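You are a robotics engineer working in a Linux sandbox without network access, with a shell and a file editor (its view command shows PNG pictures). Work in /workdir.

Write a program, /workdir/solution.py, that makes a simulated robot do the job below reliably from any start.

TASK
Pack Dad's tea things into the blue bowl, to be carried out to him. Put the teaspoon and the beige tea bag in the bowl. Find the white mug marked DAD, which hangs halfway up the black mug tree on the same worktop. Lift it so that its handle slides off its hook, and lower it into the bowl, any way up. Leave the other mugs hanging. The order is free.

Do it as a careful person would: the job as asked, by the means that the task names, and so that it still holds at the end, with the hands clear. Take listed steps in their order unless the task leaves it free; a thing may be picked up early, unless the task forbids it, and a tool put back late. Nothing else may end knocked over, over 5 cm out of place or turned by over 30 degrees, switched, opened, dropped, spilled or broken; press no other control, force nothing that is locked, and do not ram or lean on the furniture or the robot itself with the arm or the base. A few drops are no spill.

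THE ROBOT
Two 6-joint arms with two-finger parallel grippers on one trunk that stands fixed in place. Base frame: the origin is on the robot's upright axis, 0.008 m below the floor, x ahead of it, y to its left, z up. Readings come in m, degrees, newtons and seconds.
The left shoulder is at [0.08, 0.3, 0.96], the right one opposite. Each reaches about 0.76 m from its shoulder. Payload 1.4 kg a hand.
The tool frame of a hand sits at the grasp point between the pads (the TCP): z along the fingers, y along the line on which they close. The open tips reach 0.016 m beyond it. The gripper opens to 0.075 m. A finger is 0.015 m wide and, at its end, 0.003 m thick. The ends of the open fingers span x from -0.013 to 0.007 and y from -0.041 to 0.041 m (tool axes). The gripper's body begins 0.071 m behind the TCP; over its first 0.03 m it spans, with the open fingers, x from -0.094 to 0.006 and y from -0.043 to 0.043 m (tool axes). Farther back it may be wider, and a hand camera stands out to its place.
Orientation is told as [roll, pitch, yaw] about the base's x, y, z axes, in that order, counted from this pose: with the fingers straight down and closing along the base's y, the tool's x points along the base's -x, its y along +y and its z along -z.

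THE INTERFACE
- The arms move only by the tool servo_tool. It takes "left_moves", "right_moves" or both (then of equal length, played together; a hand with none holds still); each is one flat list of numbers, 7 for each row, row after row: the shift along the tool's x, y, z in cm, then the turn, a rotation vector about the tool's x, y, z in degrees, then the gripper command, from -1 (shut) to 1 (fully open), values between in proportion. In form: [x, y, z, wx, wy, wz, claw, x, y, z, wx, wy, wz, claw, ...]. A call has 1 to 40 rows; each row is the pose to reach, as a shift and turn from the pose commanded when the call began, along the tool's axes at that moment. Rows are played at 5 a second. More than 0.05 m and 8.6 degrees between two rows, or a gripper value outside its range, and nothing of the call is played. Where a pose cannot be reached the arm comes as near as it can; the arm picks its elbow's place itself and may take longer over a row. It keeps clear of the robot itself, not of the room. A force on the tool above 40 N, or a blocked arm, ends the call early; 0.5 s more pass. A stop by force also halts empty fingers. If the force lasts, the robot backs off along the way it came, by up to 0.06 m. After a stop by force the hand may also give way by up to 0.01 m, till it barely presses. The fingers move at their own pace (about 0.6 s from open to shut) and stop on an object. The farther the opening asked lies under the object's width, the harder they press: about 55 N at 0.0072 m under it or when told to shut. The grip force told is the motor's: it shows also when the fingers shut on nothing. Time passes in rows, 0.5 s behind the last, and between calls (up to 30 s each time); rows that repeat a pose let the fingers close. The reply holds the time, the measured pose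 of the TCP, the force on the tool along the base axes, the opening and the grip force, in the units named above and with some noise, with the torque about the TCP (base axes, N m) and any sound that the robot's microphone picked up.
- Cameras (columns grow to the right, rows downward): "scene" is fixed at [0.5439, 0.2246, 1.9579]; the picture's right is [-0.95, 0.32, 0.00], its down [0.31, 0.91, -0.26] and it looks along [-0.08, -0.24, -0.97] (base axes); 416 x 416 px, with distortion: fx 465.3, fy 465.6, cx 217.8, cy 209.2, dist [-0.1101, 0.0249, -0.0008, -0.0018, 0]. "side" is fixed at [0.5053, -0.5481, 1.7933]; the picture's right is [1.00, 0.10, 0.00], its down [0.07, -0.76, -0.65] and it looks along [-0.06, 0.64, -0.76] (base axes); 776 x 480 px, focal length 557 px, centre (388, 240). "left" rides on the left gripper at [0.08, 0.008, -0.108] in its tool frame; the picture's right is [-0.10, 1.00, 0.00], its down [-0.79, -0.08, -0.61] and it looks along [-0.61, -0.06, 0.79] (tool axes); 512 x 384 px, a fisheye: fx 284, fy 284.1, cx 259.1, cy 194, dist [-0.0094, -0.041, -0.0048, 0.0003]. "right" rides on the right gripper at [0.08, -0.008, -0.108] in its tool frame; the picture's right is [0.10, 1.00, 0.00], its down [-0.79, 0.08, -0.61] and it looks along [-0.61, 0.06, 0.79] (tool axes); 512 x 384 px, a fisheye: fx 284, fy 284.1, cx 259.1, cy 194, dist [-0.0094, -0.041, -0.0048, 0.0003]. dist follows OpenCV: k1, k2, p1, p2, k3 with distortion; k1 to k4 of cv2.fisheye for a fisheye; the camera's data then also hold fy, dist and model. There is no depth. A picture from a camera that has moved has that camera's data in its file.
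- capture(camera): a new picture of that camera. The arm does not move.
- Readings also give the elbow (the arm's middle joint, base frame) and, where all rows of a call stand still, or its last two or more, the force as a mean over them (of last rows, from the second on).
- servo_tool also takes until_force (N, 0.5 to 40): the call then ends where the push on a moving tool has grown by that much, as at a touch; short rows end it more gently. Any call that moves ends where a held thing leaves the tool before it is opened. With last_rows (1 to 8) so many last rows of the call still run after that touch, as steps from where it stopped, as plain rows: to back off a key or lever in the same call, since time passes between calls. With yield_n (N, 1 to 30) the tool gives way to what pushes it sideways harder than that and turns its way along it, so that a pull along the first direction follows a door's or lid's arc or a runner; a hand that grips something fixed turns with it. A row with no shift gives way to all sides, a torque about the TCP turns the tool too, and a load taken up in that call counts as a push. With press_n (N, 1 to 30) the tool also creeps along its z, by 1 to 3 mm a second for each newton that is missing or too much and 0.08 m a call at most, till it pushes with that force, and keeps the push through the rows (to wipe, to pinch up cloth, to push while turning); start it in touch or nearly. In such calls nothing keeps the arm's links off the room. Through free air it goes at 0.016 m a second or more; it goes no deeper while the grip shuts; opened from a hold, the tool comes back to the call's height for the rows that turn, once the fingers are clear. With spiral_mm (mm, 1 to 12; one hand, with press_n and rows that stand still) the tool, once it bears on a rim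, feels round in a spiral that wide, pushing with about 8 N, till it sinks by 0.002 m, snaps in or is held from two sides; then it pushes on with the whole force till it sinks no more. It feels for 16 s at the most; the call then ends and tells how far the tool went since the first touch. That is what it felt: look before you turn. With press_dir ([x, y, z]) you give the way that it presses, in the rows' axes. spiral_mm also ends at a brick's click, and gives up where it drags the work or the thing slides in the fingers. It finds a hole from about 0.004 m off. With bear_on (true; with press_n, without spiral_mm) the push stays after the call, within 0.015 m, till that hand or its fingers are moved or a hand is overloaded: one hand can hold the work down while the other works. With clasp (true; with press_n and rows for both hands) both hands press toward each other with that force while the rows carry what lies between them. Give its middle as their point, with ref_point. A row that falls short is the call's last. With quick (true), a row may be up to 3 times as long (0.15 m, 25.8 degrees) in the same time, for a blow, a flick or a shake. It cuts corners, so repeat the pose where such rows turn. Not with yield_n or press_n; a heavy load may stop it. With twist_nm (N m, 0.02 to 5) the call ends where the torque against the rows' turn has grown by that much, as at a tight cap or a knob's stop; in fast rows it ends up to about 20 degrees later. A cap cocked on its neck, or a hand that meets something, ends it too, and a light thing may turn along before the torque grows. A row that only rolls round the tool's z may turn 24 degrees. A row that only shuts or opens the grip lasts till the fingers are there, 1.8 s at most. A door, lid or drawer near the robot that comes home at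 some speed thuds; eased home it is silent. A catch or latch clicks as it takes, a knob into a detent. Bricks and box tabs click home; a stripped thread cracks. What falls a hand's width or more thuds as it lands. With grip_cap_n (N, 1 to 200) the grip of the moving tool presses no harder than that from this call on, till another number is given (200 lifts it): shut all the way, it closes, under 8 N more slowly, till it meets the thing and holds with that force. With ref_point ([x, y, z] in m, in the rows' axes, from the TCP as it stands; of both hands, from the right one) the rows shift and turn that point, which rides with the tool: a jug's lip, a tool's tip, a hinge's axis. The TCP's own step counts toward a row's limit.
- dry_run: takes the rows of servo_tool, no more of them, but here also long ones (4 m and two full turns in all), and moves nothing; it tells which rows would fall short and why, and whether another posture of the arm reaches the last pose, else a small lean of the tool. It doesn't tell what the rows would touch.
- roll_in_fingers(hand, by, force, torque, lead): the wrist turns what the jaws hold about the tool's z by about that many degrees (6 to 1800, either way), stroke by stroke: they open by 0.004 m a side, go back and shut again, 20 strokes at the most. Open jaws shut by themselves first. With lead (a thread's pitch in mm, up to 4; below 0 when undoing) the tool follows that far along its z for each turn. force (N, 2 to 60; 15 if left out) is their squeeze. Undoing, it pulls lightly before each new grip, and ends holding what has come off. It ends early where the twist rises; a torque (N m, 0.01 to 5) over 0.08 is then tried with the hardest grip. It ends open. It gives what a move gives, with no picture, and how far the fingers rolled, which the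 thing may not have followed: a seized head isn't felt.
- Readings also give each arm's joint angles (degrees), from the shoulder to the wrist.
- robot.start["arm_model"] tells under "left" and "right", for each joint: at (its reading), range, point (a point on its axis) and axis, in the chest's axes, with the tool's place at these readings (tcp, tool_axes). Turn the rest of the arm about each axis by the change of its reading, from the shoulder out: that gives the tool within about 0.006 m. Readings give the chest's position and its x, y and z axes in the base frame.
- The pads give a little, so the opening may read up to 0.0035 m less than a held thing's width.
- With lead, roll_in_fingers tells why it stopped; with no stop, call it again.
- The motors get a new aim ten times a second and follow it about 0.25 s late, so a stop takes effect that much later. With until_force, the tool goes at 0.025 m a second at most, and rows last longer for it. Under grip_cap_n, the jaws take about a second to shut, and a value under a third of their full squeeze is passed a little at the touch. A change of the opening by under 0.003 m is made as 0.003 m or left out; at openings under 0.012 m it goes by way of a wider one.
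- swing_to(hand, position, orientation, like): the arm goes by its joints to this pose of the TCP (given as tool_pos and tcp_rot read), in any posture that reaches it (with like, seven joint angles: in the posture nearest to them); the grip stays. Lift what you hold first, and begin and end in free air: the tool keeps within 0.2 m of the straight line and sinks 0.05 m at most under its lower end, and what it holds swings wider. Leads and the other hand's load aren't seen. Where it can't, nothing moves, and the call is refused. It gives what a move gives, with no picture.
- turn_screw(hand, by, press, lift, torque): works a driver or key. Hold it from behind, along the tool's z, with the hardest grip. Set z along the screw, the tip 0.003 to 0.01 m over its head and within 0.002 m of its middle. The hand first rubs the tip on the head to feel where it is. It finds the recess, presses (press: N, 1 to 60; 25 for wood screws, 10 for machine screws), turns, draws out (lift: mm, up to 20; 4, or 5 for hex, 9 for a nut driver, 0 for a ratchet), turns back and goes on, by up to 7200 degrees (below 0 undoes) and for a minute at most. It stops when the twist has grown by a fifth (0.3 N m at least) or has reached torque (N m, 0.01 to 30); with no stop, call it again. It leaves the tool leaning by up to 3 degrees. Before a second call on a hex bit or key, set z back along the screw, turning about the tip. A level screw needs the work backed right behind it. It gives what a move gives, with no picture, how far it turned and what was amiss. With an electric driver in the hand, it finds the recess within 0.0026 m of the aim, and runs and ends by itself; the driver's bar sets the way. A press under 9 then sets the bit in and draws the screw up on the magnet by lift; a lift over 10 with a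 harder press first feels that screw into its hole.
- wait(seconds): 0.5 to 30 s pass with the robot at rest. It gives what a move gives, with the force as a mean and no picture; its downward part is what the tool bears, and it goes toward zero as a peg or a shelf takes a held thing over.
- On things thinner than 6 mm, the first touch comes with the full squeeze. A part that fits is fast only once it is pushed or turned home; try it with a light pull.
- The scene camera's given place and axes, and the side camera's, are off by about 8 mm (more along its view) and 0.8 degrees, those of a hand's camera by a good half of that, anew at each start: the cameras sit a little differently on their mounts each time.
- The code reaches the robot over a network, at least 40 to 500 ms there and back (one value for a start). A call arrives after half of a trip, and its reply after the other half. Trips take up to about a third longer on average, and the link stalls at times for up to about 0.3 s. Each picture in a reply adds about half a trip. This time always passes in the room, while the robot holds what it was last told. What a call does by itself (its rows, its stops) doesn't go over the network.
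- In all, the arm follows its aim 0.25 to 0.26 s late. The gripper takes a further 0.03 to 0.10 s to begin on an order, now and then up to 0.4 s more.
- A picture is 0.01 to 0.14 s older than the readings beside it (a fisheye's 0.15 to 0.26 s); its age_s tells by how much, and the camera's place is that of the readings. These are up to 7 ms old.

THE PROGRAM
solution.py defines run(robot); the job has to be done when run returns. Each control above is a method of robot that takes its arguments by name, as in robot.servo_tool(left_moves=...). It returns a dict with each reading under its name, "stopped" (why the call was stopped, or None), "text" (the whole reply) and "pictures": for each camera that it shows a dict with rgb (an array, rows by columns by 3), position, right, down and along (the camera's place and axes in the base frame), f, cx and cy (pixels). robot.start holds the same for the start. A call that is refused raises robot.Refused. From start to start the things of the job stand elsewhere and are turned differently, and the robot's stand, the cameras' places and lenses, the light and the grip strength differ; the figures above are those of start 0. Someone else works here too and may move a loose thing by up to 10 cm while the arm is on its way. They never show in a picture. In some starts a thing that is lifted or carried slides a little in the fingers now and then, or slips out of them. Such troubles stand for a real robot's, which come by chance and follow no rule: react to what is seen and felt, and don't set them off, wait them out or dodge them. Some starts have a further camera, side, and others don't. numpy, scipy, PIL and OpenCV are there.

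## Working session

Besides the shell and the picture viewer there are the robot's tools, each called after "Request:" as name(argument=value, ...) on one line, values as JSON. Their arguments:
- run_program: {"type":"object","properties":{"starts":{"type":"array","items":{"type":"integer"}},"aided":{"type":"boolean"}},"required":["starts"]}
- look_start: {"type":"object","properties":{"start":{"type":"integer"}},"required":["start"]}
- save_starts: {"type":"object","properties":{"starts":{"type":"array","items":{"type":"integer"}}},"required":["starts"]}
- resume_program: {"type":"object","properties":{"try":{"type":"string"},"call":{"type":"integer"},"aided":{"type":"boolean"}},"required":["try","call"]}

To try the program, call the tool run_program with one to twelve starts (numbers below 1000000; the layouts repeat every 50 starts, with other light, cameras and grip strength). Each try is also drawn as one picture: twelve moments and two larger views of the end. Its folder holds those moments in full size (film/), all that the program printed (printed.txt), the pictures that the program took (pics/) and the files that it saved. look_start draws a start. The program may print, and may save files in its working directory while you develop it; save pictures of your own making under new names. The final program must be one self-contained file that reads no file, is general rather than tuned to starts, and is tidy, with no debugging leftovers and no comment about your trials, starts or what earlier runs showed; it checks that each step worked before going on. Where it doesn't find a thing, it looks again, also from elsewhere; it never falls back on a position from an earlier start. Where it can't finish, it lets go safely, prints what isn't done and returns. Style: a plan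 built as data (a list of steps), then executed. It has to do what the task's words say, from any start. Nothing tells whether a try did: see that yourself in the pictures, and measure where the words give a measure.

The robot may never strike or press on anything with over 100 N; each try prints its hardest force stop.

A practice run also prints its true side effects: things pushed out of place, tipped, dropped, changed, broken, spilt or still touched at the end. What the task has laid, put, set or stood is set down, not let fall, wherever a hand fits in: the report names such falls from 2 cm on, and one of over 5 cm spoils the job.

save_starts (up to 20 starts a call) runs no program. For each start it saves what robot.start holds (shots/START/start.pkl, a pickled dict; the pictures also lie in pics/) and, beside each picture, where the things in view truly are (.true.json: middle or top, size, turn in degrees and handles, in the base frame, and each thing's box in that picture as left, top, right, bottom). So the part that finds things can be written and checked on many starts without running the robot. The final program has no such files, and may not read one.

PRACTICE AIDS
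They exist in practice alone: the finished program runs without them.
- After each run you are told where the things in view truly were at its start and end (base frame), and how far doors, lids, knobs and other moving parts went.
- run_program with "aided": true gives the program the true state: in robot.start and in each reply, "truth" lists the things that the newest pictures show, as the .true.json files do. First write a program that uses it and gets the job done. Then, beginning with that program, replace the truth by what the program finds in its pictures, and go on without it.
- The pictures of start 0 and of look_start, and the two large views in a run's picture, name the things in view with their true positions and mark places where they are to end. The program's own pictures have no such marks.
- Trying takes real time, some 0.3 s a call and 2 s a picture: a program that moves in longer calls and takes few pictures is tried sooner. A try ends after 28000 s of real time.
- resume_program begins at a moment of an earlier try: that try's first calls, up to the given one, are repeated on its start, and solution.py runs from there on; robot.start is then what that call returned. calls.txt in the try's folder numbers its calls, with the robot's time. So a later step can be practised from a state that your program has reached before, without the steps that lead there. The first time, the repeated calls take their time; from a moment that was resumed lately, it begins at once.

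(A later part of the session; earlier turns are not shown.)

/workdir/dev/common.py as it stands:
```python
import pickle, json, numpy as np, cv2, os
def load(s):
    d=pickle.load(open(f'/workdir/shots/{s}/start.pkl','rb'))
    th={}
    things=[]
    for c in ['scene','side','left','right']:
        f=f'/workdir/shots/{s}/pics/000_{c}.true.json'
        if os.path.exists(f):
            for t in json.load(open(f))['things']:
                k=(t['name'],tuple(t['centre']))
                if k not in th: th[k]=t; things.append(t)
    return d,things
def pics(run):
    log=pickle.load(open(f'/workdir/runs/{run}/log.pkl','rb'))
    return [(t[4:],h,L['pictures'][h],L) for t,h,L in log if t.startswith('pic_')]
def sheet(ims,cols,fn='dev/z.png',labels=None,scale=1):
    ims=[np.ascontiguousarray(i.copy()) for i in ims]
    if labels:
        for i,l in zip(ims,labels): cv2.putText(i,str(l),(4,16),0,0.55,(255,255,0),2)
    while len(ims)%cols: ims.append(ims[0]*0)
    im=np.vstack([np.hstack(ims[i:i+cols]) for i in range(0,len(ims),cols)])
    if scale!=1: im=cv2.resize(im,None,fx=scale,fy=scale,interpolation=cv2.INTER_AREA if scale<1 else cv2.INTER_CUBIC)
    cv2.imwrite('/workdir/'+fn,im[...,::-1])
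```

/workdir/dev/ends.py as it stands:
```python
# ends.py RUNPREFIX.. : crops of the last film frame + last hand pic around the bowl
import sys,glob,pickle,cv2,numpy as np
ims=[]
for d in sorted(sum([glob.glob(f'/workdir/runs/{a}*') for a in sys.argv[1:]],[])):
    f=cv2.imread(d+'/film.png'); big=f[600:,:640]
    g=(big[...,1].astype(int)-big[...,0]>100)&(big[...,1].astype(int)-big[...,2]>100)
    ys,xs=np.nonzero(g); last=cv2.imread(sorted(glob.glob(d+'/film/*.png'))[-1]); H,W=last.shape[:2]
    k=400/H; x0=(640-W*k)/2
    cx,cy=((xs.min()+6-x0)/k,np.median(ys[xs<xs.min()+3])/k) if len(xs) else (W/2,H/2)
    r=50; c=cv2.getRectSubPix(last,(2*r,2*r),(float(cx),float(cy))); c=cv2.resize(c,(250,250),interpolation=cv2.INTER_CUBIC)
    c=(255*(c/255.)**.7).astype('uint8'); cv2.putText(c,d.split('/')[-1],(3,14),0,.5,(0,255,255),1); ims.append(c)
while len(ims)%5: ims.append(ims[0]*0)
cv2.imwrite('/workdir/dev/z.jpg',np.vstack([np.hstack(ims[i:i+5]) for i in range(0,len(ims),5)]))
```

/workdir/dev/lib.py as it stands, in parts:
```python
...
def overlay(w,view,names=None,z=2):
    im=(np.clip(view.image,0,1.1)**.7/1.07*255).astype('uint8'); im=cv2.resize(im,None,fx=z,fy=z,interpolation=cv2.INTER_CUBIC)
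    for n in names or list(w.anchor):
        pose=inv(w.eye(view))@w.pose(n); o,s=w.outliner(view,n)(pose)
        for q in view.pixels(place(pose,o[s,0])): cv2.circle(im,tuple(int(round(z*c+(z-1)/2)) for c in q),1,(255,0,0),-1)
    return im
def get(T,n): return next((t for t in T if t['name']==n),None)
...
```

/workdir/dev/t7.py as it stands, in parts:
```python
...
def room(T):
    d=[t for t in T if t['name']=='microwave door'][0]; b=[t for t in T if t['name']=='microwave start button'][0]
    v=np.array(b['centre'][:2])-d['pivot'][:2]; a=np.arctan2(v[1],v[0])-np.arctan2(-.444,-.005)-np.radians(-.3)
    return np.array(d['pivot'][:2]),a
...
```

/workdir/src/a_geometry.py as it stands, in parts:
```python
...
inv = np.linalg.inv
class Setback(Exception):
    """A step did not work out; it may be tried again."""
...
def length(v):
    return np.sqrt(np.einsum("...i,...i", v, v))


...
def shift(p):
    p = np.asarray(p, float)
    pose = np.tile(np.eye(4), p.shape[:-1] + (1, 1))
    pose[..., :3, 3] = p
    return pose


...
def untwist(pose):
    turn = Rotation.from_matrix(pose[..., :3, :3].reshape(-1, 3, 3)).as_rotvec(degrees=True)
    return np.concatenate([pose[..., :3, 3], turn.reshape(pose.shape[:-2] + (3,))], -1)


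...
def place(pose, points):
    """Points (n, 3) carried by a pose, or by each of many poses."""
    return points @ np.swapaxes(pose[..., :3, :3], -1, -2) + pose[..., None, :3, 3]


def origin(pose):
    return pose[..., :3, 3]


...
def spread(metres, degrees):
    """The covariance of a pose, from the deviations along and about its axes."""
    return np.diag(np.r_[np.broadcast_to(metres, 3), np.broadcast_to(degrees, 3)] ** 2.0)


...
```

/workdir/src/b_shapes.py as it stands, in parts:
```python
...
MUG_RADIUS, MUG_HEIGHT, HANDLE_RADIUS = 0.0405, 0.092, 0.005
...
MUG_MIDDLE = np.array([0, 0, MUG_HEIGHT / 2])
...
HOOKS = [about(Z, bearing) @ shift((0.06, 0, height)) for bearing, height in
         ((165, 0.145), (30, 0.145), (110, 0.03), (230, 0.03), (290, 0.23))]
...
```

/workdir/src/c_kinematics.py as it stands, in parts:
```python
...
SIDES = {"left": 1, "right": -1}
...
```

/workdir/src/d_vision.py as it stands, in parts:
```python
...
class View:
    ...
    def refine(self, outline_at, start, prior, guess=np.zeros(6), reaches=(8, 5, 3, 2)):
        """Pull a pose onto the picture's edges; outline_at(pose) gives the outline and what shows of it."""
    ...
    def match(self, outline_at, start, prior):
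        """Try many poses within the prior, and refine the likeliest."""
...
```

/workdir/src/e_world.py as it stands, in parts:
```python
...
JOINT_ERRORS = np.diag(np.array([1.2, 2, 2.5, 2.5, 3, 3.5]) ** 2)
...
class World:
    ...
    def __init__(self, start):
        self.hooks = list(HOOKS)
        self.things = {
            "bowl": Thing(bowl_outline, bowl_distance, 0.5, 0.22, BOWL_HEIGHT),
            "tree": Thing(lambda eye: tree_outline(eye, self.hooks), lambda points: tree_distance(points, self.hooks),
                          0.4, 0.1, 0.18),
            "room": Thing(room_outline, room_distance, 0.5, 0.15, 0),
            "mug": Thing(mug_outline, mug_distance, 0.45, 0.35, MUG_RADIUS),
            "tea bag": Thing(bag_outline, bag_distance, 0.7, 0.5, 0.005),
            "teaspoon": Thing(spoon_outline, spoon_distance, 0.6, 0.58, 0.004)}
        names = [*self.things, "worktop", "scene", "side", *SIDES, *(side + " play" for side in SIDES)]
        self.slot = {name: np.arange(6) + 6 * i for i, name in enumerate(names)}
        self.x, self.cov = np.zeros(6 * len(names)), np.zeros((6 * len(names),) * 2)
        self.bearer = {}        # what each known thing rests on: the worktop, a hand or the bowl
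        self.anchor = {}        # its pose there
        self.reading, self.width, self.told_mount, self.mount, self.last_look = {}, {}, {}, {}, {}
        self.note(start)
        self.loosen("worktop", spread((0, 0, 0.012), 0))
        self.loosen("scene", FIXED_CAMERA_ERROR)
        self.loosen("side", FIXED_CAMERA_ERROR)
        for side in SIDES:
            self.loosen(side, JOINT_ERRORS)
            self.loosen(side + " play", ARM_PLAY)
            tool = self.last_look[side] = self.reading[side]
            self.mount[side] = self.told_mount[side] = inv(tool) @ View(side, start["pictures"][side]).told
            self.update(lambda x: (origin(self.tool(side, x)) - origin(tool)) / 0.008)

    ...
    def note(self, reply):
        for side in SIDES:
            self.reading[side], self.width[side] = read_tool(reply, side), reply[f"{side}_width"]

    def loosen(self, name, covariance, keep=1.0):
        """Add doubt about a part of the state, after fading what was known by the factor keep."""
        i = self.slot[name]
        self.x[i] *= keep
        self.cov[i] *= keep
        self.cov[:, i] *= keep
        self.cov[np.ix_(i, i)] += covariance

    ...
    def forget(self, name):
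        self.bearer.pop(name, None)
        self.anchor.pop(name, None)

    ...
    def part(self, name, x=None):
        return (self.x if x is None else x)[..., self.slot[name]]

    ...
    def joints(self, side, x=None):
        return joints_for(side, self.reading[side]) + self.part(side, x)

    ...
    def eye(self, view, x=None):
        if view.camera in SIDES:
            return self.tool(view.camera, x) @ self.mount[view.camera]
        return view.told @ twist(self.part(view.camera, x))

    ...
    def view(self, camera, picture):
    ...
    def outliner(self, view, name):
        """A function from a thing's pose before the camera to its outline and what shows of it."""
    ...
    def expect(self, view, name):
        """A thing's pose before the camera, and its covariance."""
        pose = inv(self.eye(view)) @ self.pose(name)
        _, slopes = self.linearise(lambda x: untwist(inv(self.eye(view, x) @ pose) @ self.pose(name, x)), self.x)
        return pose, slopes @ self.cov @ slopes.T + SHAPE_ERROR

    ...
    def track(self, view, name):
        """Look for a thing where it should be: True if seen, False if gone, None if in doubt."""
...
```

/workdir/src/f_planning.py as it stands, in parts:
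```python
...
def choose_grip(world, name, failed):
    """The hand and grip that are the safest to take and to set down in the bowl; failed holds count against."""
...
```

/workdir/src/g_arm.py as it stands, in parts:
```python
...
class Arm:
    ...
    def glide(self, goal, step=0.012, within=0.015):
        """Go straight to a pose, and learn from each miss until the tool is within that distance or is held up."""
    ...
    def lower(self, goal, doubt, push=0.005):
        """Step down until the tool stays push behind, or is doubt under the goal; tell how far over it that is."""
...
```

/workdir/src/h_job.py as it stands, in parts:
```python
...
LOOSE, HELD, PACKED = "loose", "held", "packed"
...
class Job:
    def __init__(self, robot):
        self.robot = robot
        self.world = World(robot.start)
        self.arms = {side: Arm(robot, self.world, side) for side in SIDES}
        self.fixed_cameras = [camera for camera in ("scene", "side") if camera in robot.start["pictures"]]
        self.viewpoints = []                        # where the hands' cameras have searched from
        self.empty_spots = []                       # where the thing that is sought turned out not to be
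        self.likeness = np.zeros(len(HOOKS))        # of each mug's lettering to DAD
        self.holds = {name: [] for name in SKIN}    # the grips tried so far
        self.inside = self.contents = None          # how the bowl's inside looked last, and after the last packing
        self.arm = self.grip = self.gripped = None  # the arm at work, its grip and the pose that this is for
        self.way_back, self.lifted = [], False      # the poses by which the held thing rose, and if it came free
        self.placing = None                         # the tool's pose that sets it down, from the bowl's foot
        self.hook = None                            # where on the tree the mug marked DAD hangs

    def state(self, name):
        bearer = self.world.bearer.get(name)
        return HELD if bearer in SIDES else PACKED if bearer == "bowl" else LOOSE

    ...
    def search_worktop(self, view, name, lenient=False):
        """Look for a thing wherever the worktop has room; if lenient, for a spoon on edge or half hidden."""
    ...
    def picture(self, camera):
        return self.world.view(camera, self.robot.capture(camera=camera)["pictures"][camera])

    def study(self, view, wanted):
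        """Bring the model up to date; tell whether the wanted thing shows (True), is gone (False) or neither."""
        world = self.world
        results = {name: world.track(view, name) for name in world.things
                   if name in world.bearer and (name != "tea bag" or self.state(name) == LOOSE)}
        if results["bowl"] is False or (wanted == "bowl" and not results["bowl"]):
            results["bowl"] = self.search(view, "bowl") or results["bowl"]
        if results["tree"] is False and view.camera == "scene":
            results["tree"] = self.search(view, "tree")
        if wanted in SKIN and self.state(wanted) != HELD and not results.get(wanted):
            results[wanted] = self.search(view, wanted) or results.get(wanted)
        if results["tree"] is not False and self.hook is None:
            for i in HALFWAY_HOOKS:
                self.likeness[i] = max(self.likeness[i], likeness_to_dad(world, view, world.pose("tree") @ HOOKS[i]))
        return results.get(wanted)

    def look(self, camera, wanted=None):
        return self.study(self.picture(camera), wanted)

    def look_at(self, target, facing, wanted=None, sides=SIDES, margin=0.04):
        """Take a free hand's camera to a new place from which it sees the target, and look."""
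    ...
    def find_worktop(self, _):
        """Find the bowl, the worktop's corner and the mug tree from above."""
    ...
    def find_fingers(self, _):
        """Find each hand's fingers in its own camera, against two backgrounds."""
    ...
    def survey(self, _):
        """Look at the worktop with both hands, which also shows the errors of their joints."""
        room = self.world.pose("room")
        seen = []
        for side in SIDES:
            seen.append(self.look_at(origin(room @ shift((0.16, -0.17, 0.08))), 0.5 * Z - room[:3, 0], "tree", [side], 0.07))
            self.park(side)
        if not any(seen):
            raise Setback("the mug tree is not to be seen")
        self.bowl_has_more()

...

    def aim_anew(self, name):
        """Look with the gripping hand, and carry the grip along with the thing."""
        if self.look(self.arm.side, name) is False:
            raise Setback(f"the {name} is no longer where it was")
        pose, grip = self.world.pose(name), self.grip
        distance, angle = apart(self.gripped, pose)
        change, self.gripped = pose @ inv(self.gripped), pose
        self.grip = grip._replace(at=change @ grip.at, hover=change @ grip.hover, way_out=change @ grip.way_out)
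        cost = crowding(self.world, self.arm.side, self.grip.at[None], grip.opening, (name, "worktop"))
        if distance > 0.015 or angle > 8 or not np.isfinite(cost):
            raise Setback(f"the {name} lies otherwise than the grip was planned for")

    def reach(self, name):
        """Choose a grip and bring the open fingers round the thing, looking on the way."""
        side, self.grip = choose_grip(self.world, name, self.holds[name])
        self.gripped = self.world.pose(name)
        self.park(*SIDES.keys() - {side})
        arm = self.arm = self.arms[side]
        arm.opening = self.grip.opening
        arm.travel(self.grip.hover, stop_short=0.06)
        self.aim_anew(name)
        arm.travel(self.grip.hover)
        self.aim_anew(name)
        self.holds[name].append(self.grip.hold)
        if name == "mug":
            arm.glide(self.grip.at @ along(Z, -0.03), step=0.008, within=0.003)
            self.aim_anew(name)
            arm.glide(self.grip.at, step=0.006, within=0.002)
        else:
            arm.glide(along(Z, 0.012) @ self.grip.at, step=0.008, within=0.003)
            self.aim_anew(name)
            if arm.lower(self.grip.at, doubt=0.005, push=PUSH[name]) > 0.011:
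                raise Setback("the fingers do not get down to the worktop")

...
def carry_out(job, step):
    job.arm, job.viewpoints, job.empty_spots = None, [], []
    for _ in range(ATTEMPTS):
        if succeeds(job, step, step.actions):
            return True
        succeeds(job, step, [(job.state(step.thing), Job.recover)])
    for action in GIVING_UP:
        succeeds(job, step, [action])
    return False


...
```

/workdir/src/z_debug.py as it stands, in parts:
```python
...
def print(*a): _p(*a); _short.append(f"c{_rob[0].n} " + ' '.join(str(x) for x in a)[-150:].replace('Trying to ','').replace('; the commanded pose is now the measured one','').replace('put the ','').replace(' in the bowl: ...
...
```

View /workdir/dev/z.jpg

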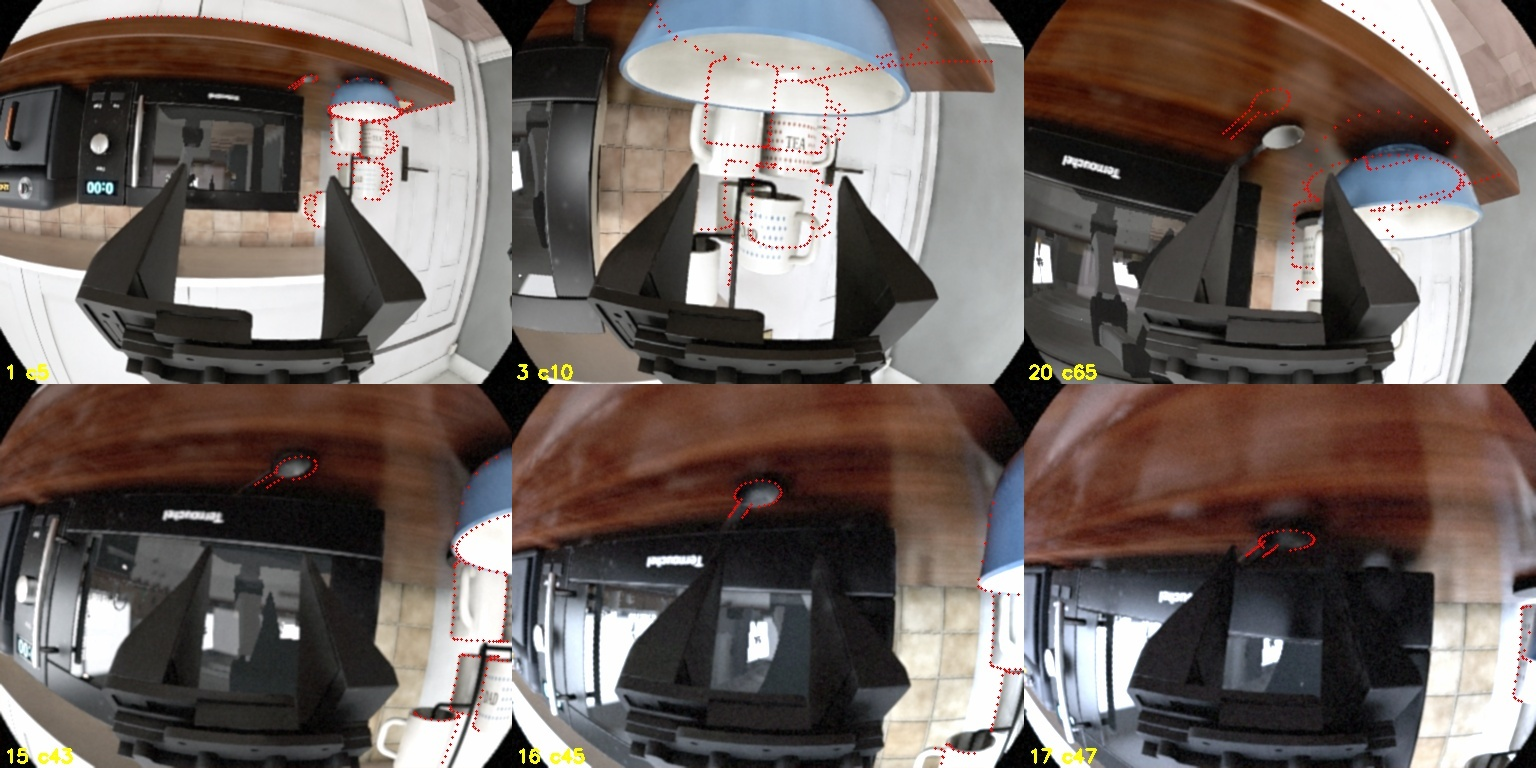

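```bash
cd /workdir/dev && cat > t_rep.py <<'E'
from lib import *
np.set_printoptions(precision=2)
def upto(run,last):
    st,log=pickle.load(open(f'/workdir/runs/{run}/log.pkl','rb'))
    class R:
        start=st; n=0
        def capture(s,camera):
            while log[s.n][0]!='capture': j.world.note(log[s.n][2]); s.n+=1
            s.n+=1; assert log[s.n-1][1]['camera']==camera; return log[s.n-1][2]
    r=R(); j=Job(r); j.park=lambda *a:None; j.find_worktop(None); j.find_fingers(None)
    def nxt(): return j.picture(next(k for m,k,_ in log[r.n:] if m=='capture')['camera'])
    for _ in range(last): j.study(nxt(),None)
    return j,nxt
if __name__=='__main__':
    j,nxt=upto('036_start428',1); w=j.world; v=nxt(); k=(1000,1000,1000,1,1,1)
    print('mount',untwist(inv(w.told_mount['right'])@w.mount['right'])*k,'joints',w.part('right'),np.sqrt(np.diag(w.cov))[w.slot['right']],'play',w.part('right play')*k, 'left',w.part('left'))
    for n in ('tree','bowl'):
        pose,doubt=w.expect(v,n); print(n,'prior sd',np.sqrt(np.diag(doubt))*k)
    x,c=w.x.copy(),w.cov.copy(); e0=w.eye(v)
    for f in (0.1,0.25,1):
        w.x,w.cov=x.copy(),c.copy(); w.loosen('right',f*JOINT_ERRORS)
        for n in ('bowl','tree','room','bowl'):
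            pose,doubt=w.expect(v,n); m=v.match(w.outliner(v,n),pose,2*doubt+spread((0.004, 0.004, 0), (0, 0, 3)))
            print(f,n,'%.2f %.2f'%(m.support,m.share),w.track(v,n),end='; ')
        print('\n  joints',w.part('right'),'eye moved',(origin(w.eye(v))-origin(e0))*1000,untwist(inv(e0)@w.eye(v))[3:],'play',w.part('right play')*k)
E
python3 t_rep.py
```

```text
mount [-0.09 -2.84 -0.95 -0.03  0.37  0.05] joints [ 0.35 -4.02 -0.01 -1.3  -1.22  1.29] [0.92 0.84 1.11 0.96 0.94 0.67] play [ 0.01  0.02 -0.02  0.   -0.   -0.  ] left [1.01 0.23 1.48 2.61 0.2  0.89]
tree prior sd [5.02 6.89 5.95 0.7  0.7  0.72]
bowl prior sd [5.57 6.29 5.28 0.7  0.7  1.63]
0.1 bowl 0.63 0.91 True; 0.1 tree 0.47 0.74 True; 0.1 room 0.59 0.33 True; 0.1 bowl 0.77 0.91 True; 
  joints [ 2.28 -1.64  2.21 -4.55  0.13  1.25] eye moved [ -4.67  15.69 -30.68] [ 0.78  0.89 -0.69] play [ 2.61  0.45 -0.93  0.11 -0.52 -0.04]
0.25 bowl 0.39 0.91 None; 0.25 tree 0.44 0.80 True; 0.25 room 0.57 0.36 True; 0.25 bowl 0.77 0.91 True; 
  joints [ 2.3  -2.28  3.44 -5.18  0.38  1.36] eye moved [ -6.26  14.57 -31.25] [ 0.77  0.66 -0.72] play [ 2.48  0.37 -1.03  0.07 -0.51 -0.02]
1 bowl 0.61 0.91 True; 1 tree 0.43 0.74 True; 1 room 0.62 0.33 True; 1 bowl 0.77 0.91 True; 
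  joints [ 2.42 -4.18  7.82 -8.09  0.91  1.35] eye moved [ -8.97  12.29 -34.77] [ 0.61  0.36 -0.99] play [ 0.92  0.02 -0.53  0.04 -0.27 -0.  ]
```

```bash
cd /workdir/dev && cat > t_rep2.py <<'E'
from t_rep import *
import copy
from multiprocessing import Pool
def one(d):
    run=d.split('/')[-1]; out=[]
    try: j,nxt=upto(run,0)
    except Exception as e: return run,None
    w=j.world
    for side in SIDES:
        v=nxt(); x,c=w.x.copy(),w.cov.copy(); e0=origin(w.eye(v)); row=[]
        for f in (0.15,0,0.05):
            w.x,w.cov=x.copy(),c.copy(); w.loosen(v.camera,f*JOINT_ERRORS)
            res={n:w.track(v,n) for n in w.things if n in w.bearer}
            sup=[v.refine(w.outliner(v,n),w.expect(v,n)[0],spread(.001,.3),reaches=(3,2)).support for n in('bowl','tree')]
            row.append((''.join({True:'+',False:'X',None:'.'}[r] for r in res.values()),np.round(sup,2),np.round((origin(w.eye(v))-e0)*1000)))
        out.append(row)
    return run,out
with Pool(2) as p: R=p.map(one,sorted(glob.glob('/workdir/runs/02[2-7]*')+glob.glob('/workdir/runs/03[136]*')))
pickle.dump(R,open('rep.pkl','wb')); J=[]
for run,out in R:
    if not out: print(run,'skip'); continue
    for s,(c,a,b) in zip('LR',out):
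        J.append(length(b[2]))
        if max(length(a[2]-b[2]),length(c[2]-b[2]))>5 or '+' not in a[0][:2]: print(run,s,'|',*a,'|',*b,'|',*c)
print(np.percentile(J,(50,75,90,97,100)))
E
time python3 t_rep2.py
```

```text
022_start103 L | ++... [0.81 0.73] [-8. 14. 11.] | ++... [0.85 0.72] [-8.  9. 12.] | ++... [0.85 0.72] [-7.  9. 13.]
022_start110 L | +++++ [0.85 0.72] [ 7.  1. -8.] | +++++ [0.86 0.71] [ 1.  1. -6.] | +++++ [0.89 0.72] [ 0.  1. -5.]
022_start138 R | ++++. [0.84 0.59] [ 5. -1. -6.] | ++++. [0.85 0.59] [ 1. -5. -5.] | ++++. [0.83 0.58] [ 0. -6. -4.]
022_start145 R | ++.+. [0.85 0.43] [  0. -11.   8.] | ++++. [0.99 0.41] [ -2. -14.  12.] | ++++. [0.99 0.4 ] [ -1. -14.  12.]
022_start149 L | ++.++ [0.96 0.6 ] [ 3. -3. -5.] | ++.++ [0.97 0.59] [-1. -2. -4.] | ++.++ [0.87 0.59] [ 1. -5. -8.]
023_start128 L | ++... [0.89 0.72] [-4. 10.  9.] | ++... [0.89 0.71] [-1.  9.  9.] | ++... [0.9  0.72] [-2. 15. 13.]
023_start128 R | X.... [0.02 0.11] [0. 0. 0.] | ++..+ [0.7  0.59] [ -0.   9. -26.] | ++..+ [0.7  0.58] [ -2.   8. -26.]
023_start160 L | +++++ [0.87 0.69] [ 6. -1. -9.] | +++++ [0.88 0.69] [ 4. -0. -8.] | +++++ [0.94 0.68] [-1. -1. -5.]
024_start123 L | ++... [0.93 0.7 ] [ 2. 14.  7.] | ++... [0.86 0.7 ] [ 2. 10.  5.] | ++... [0.89 0.7 ] [ 1. 15.  9.]
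024_start140 R | ..+X. [0.1  0.24] [ 16.  -8. -13.] | +.+++ [0.74 0.54] [ -4.  14. -21.] | ++++. [0.8  0.54] [ -9.  15. -23.]
024_start143 R | ++++. [0.71 0.69] [  5.  10. -15.] | ++++. [0.77 0.69] [ -0.   6. -15.] | ++++. [0.77 0.68] [ -1.   5. -15.]
024_start144 R | ++++. [0.85 0.66] [  6.  11. -24.] | ++++. [0.76 0.66] [ -2.  10. -22.] | ++++. [0.71 0.66] [ -4.   9. -22.]
025_start201 L | ++.+. [0.91 0.61] [-6.  5.  8.] | ++.+. [0.9  0.61] [-3. -1.  7.] | ++.+. [0.84 0.62] [-3.  3. 10.]
025_start206 L | ++.+. [0.86 0.63] [-1. 11.  4.] | ++.+. [0.89 0.62] [1. 6. 3.] | ++.+. [0.88 0.63] [-1. 11.  5.]
025_start206 R | ++... [0.91 0.53] [ 1. -5.  3.] | ++... [0.8  0.52] [-0. -0.  2.] | ++... [0.88 0.55] [-0. -5.  5.]
027_start223 L | ++... [0.86 0.68] [ 1. 12.  6.] | ++... [0.87 0.68] [ 1. 11.  7.] | ++... [0.94 0.69] [ 0. 17. 11.]
027_start241 R | ++++. [0.67 0.66] [ 8. -6.  3.] | ++++. [0.78 0.66] [ 8. -7.  3.] | ++.+. [0.67 0.67] [-3. -6.  1.]
031_start260 L | +++++ [0.85 0.62] [ 6. -2. -8.] | +++++ [0.87 0.62] [-1. -2. -6.] | +++++ [0.87 0.63] [ 3. -1. -8.]
031_start267 L | ++..+ [0.91 0.62] [1. 4. 3.] | ++..+ [0.96 0.61] [-3.  8.  6.] | ++..+ [0.92 0.62] [-1.  8.  6.]
031_start288 R | ++++. [0.8  0.71] [ 6.  1. -9.] | ++++. [0.82 0.7 ] [ 1. -3. -7.] | ++++. [0.8  0.69] [ 0. -3. -7.]
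031_start290 R | ++++. [0.86 0.47] [ -3.  16. -21.] | ++++. [0.86 0.55] [ -5.  10. -18.] | ++++. [0.87 0.56] [ -6.   9. -19.]
036_start410 L | +++++ [0.83 0.64] [ 5. -2. -9.] | +++++ [0.83 0.64] [-1. -1. -6.] | +++++ [0.85 0.64] [-2. -1. -7.]
036_start428 R | XX... [0.03 0.17] [0. 0. 0.] | .++.+ [0.4  0.46] [ -6.  16. -26.] | +++.+ [0.58 0.45] [ -4.  16. -29.]
[ 7.87 11.9  16.53 23.32 31.11]
real	3m3.075s
user	5m45.589s
sys	0m2.898s
```

```bash
cd /workdir && python3 - <<'E'
def sub(p,a,b):
    s=open(p).read(); assert s.count(a)==1,(a,s.count(a)); open(p,'w').write(s.replace(a,b))
h='src/h_job.py'
sub(h,'''        self.likeness = np.zeros''','''        self.missed = []                            # the grips on whose way the hand's camera missed that thing
        self.likeness = np.zeros''')
sub(h,'''        if results["bowl"] is False or''','''        landmarks = [results[name] for name in results if name != "room" and self.state(name) != HELD]
        if view.camera in SIDES and False in landmarks and not any(landmarks):
            world.loosen(view.camera, JOINT_ERRORS / 20)    # the arm may be farther off than was thought
        if results["bowl"] is False or''')
sub(h,'''        """Look at the worktop with both hands, which also shows the errors of their joints."""''',
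      '''        """Look at the worktop with both hands, which also shows their joints' errors in such a posture."""''')
sub(h,'''            seen.append(self.look_at(origin(room @ shift((0.16, -0.17, 0.08))), 0.5 * Z - room[:3, 0], "tree", [side], 0.07))
''','''            self.world.loosen(side, JOINT_ERRORS / 10)
            seen.append(self.look_at(origin(room @ shift((0.16, -0.17, 0.08))), 0.5 * Z - room[:3, 0], "tree", [side], 0.07))
''')
sub(h,'''    def aim_anew(self, name):
        """Look with the gripping hand, and carry the grip along with the thing."""
        if self.look(self.arm.side, name) is False:
            raise Setback(f"the {name} is no longer where it was")
''','''    def aim_anew(self, name, patience=5):
        """Look with the gripping hand, and carry the grip along; after that many misses, trust the look before."""
        if self.look(self.arm.side, name) is False and len(self.missed) < patience:
            self.missed.append(self.grip.hold)
            raise Setback(f"the {name} no longer shows where it was")
''')
sub(h,'''choose_grip(self.world, name, self.holds[name])''','''choose_grip(self.world, name, self.holds[name] + self.missed[1:])''')
sub(h,'''            self.aim_anew(name)
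            arm.glide(self.grip.at, step''','''            self.aim_anew(name, patience=2)
            arm.glide(self.grip.at, step''')
sub(h,'''            self.aim_anew(name)
            if arm.lower(''','''            self.aim_anew(name, patience=1)
            if arm.lower(''')
sub(h,'''job.arm, job.viewpoints, job.empty_spots = None, [], []''','''job.arm, job.viewpoints, job.empty_spots, job.missed = None, [], [], []''')
E
cd dev && cat > t_418.py <<'E'
from lib import *
import json
st,T=load(18); run='/workdir/runs/035_start418/pics/'
def pic(f):
    p=json.load(open(f[:-3]+'json')); p=p.get('camera',p) if isinstance(p.get('camera'),dict) else p; p['rgb']=cv2.imread(f)[...,::-1]; return p
sc=sorted(glob.glob(run+'*scene.png'))
class R:
    start=st
    def capture(s,camera): return {'pictures':{camera:pic(sc[0])}}
j=Job(R()); j.find_worktop(None); w=j.world; j.look('scene'); w.hooks.pop(0); j.hook=HOOKS[0]; w.forget('tea bag'); w.forget('teaspoon')
v=w.view('scene',pic(sc[-1])); print(j.search_worktop(v,'mug'))
if 'mug' in w.bearer:
    print(place(w.pose('mug'),MUG_MIDDLE)-origin(w.pose('bowl'))); m=v.refine(w.outliner(v,'mug'),*w.expect(v,'mug'),reaches=(3,2)); print(m.support,m.share)
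a=overlay(w,v,[n for n in('mug','bowl') if n in w.bearer])[...,::-1]
os.system('python3 ends.py 035'); e=cv2.imread('z.jpg'); a=cv2.resize(a,(e.shape[0]*a.shape[1]//a.shape[0],e.shape[0])); cv2.imwrite('z.jpg',cv2.resize(np.hstack([a,e]),None,fx=.8,fy=.8))
E
python3 t_418.py
```

```text
True
[[0.3766 0.0747 0.046 ]]
0.9285714285714286 0.45901639344262296
```

View /workdir/dev/z.jpg

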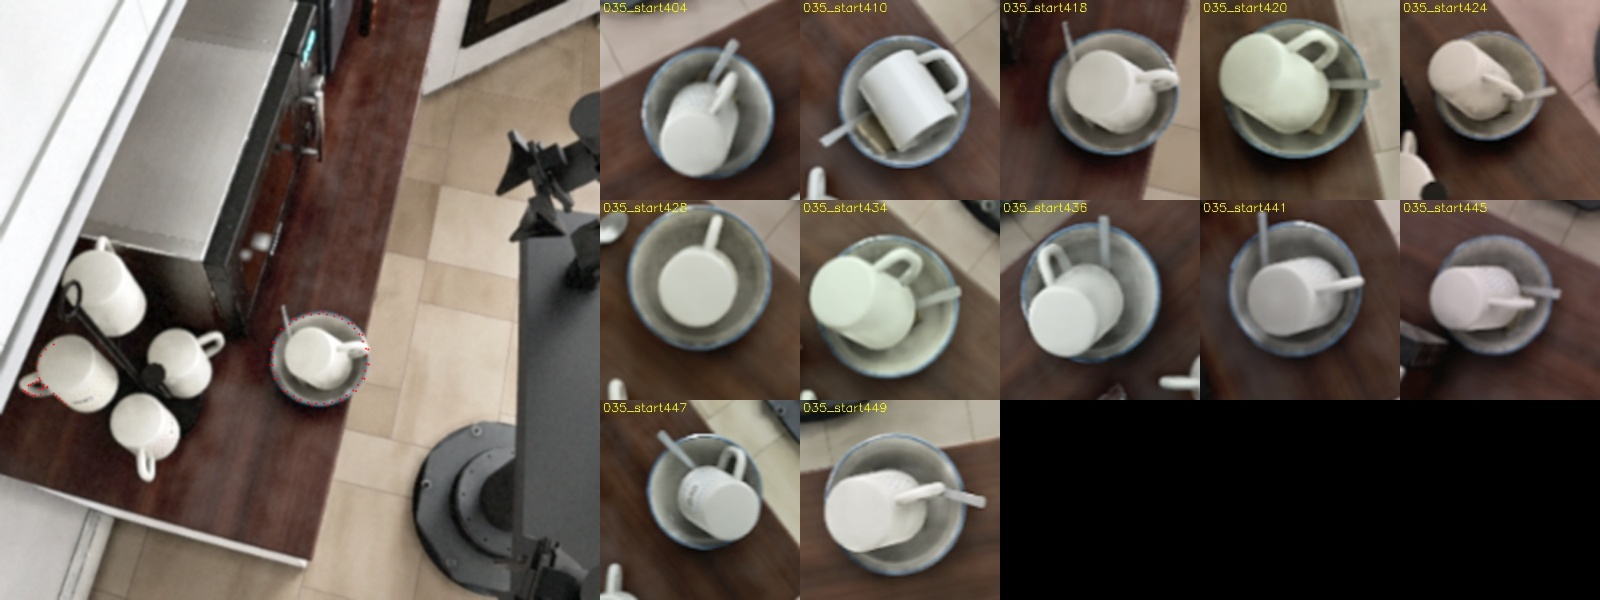

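```bash
cd /workdir && sed -i 's/"mug": Thing(mug_outline, mug_distance, 0.45, 0.35, MUG_RADIUS)/"mug": Thing(mug_outline, mug_distance, 0.45, 0.5, MUG_RADIUS)/' src/e_world.py && grep -c "0.45, 0.5, MUG_RADIUS" src/e_world.py && ./mk
```

```text
1
```

Request:
run_program(starts=[428,410], aided=true)

```text
start 428: the program ran to its end; ended at 304 s after 170 calls; force stops 0; side effects: none; picture: runs/037_start428/film.png
truly, at the start (base frame, m): teaspoon middle [0.63, -0.037, 0.923], turned -179.0 degrees; cereal bowl middle [0.557, 0.075, 0.95], turned 94.0 degrees; tea bag middle [0.594, 0.217, 0.923], turned 114.0 degrees; mug middle [0.692, 0.22, 1.11], turned 170.0 degrees; microwave stop button middle [0.705, -0.403, 0.966], slid to -0.0 (shut 0.0, open 0.002); microwave start button middle [0.709, -0.446, 0.966], slid to -0.0 (shut 0.0, open 0.002); mug middle [0.738, 0.279, 0.995], turned 115.0 degrees; microwave door middle [0.703, -0.184, 1.063], turned to 0.0 degrees (shut 0.0, open 100.0); microwave time dial middle [0.698, -0.425, 1.068], turned to 0.0 degrees (shut 0.0, open 330.0); mug middle [0.725, 0.14, 0.995], turned -125.0 degrees; mug tree middle [0.771, 0.206, 1.127], turned -85.0 degrees
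truly, at the end (base frame, m): teaspoon middle [0.63, -0.037, 0.923], turned -179.0 degrees; cereal bowl middle [0.575, 0.029, 0.95], turned 103.0 degrees; tea bag middle [0.575, 0.028, 0.93], turned 171.0 degrees; mug middle [0.568, 0.035, 0.986], turned 149.0 degrees
truly, parts that move: microwave stop button slides from 0 (shut) to 2 (open) mm: -0 at the start, -0 to -0 on the way, -0 at the end; microwave start button slides from 0 (shut) to 2 (open) mm: -0 at the start, -0 to -0 on the way, -0 at the end; microwave door turns from 0 (shut) to 100 (open) degrees: 0 at the start, 0 to 0 on the way, 0 at the end; microwave time dial turns from 0 (shut) to 330 (open) degrees: 0 at the start, 0 to 0 on the way, 0 at the end; microwave turntable turns from 0 (shut) to 90 (open) degrees: 0 at the start, 0 to 0 on the way, 0 at the end; pan cupboard door turns from 0 (shut) to 108 (open) degrees: 0 at the start, 0 to 0 on the way, 0 at the end
c46 teaspoon: found no safe grip on the teaspoon
c63 teaspoon: the fingers do not get down to the worktop
c73 teaspoon: found no safe grip on the teaspoon
c81 teaspoon: found no safe grip on the teaspoon
c91 teaspoon: found no safe grip on the teaspoon
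c101 teaspoon: found no clear way for the arm
c106 teaspoon: found no clear way for the arm
c109 teaspoon: found no clear way for the arm
c112 teaspoon: found no clear way for the arm
c121 teaspoon: the hand does not get to its place
c170 Not done: teaspoon in the bowl
chg0.00 gap-2 bag:l t50 l0 s0 w45 chg0.46 gap14 dad[0.68 0.31] mug:l t90 l0 s0 w10 gap2 chg0.92

start 410: the program ran to its end; ended at 217 s after 127 calls; force stops 0; side effects: none; picture: runs/037_start410/film.png
truly, at the start (base frame, m): teaspoon middle [0.639, -0.123, 0.913], turned 144.0 degrees; cereal bowl middle [0.545, 0.086, 0.94], turned -87.0 degrees; tea bag middle [0.57, 0.233, 0.913], turned -22.0 degrees; mug middle [0.671, 0.213, 1.101], turned 168.0 degrees; microwave stop button middle [0.661, -0.412, 0.957], slid to -0.0 (shut 0.0, open 0.002); microwave start button middle [0.663, -0.456, 0.957], slid to -0.0 (shut 0.0, open 0.002); microwave time dial middle [0.653, -0.434, 1.058], turned to 0.0 degrees (shut 0.0, open 330.0); microwave door middle [0.667, -0.194, 1.053], turned to 0.0 degrees (shut 0.0, open 100.0); mug middle [0.719, 0.271, 0.986], turned 113.0 degrees; mug middle [0.701, 0.132, 0.986], turned -127.0 degrees; mug tree middle [0.75, 0.196, 1.117], turned -87.0 degrees
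truly, at the end (base frame, m): teaspoon middle [0.57, 0.087, 0.951], turned -152.0 degrees; cereal bowl middle [0.545, 0.086, 0.94], turned -87.0 degrees; tea bag middle [0.546, 0.087, 0.92], turned -47.0 degrees; mug middle [0.533, 0.103, 0.995], turned 153.0 degrees; microwave door middle [0.667, -0.194, 1.053], turned to 0.0 degrees (shut 0.0, open 100.0); microwave time dial middle [0.653, -0.434, 1.058], turned to 0.0 degrees (shut 0.0, open 330.0)
truly, parts that move: microwave stop button slides from 0 (shut) to 2 (open) mm: -0 at the start, -0 to -0 on the way, -0 at the end; microwave start button slides from 0 (shut) to 2 (open) mm: -0 at the start, -0 to -0 on the way, -0 at the end; microwave time dial turns from 0 (shut) to 330 (open) degrees: 0 at the start, 0 to 0 on the way, 0 at the end; microwave door turns from 0 (shut) to 100 (open) degrees: 0 at the start, 0 to 0 on the way, 0 at the end; microwave turntable turns from 0 (shut) to 90 (open) degrees: 0 at the start, 0 to 0 on the way, 0 at the end; pan cupboard door turns from 0 (shut) to 108 (open) degrees: 0 at the start, 0 to 0 on the way, 0 at the end
c47 teaspoon: the teaspoon no longer shows where it was
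chg0.00 gap1 bag:l t35 l-0 s0 w46 chg0.42 gap-2 oon:r t45 l0 s15 w21 chg0.36 dad[0.66 0.34] mug:l t91 l0 s0 w10 gap8 chg0.88
```

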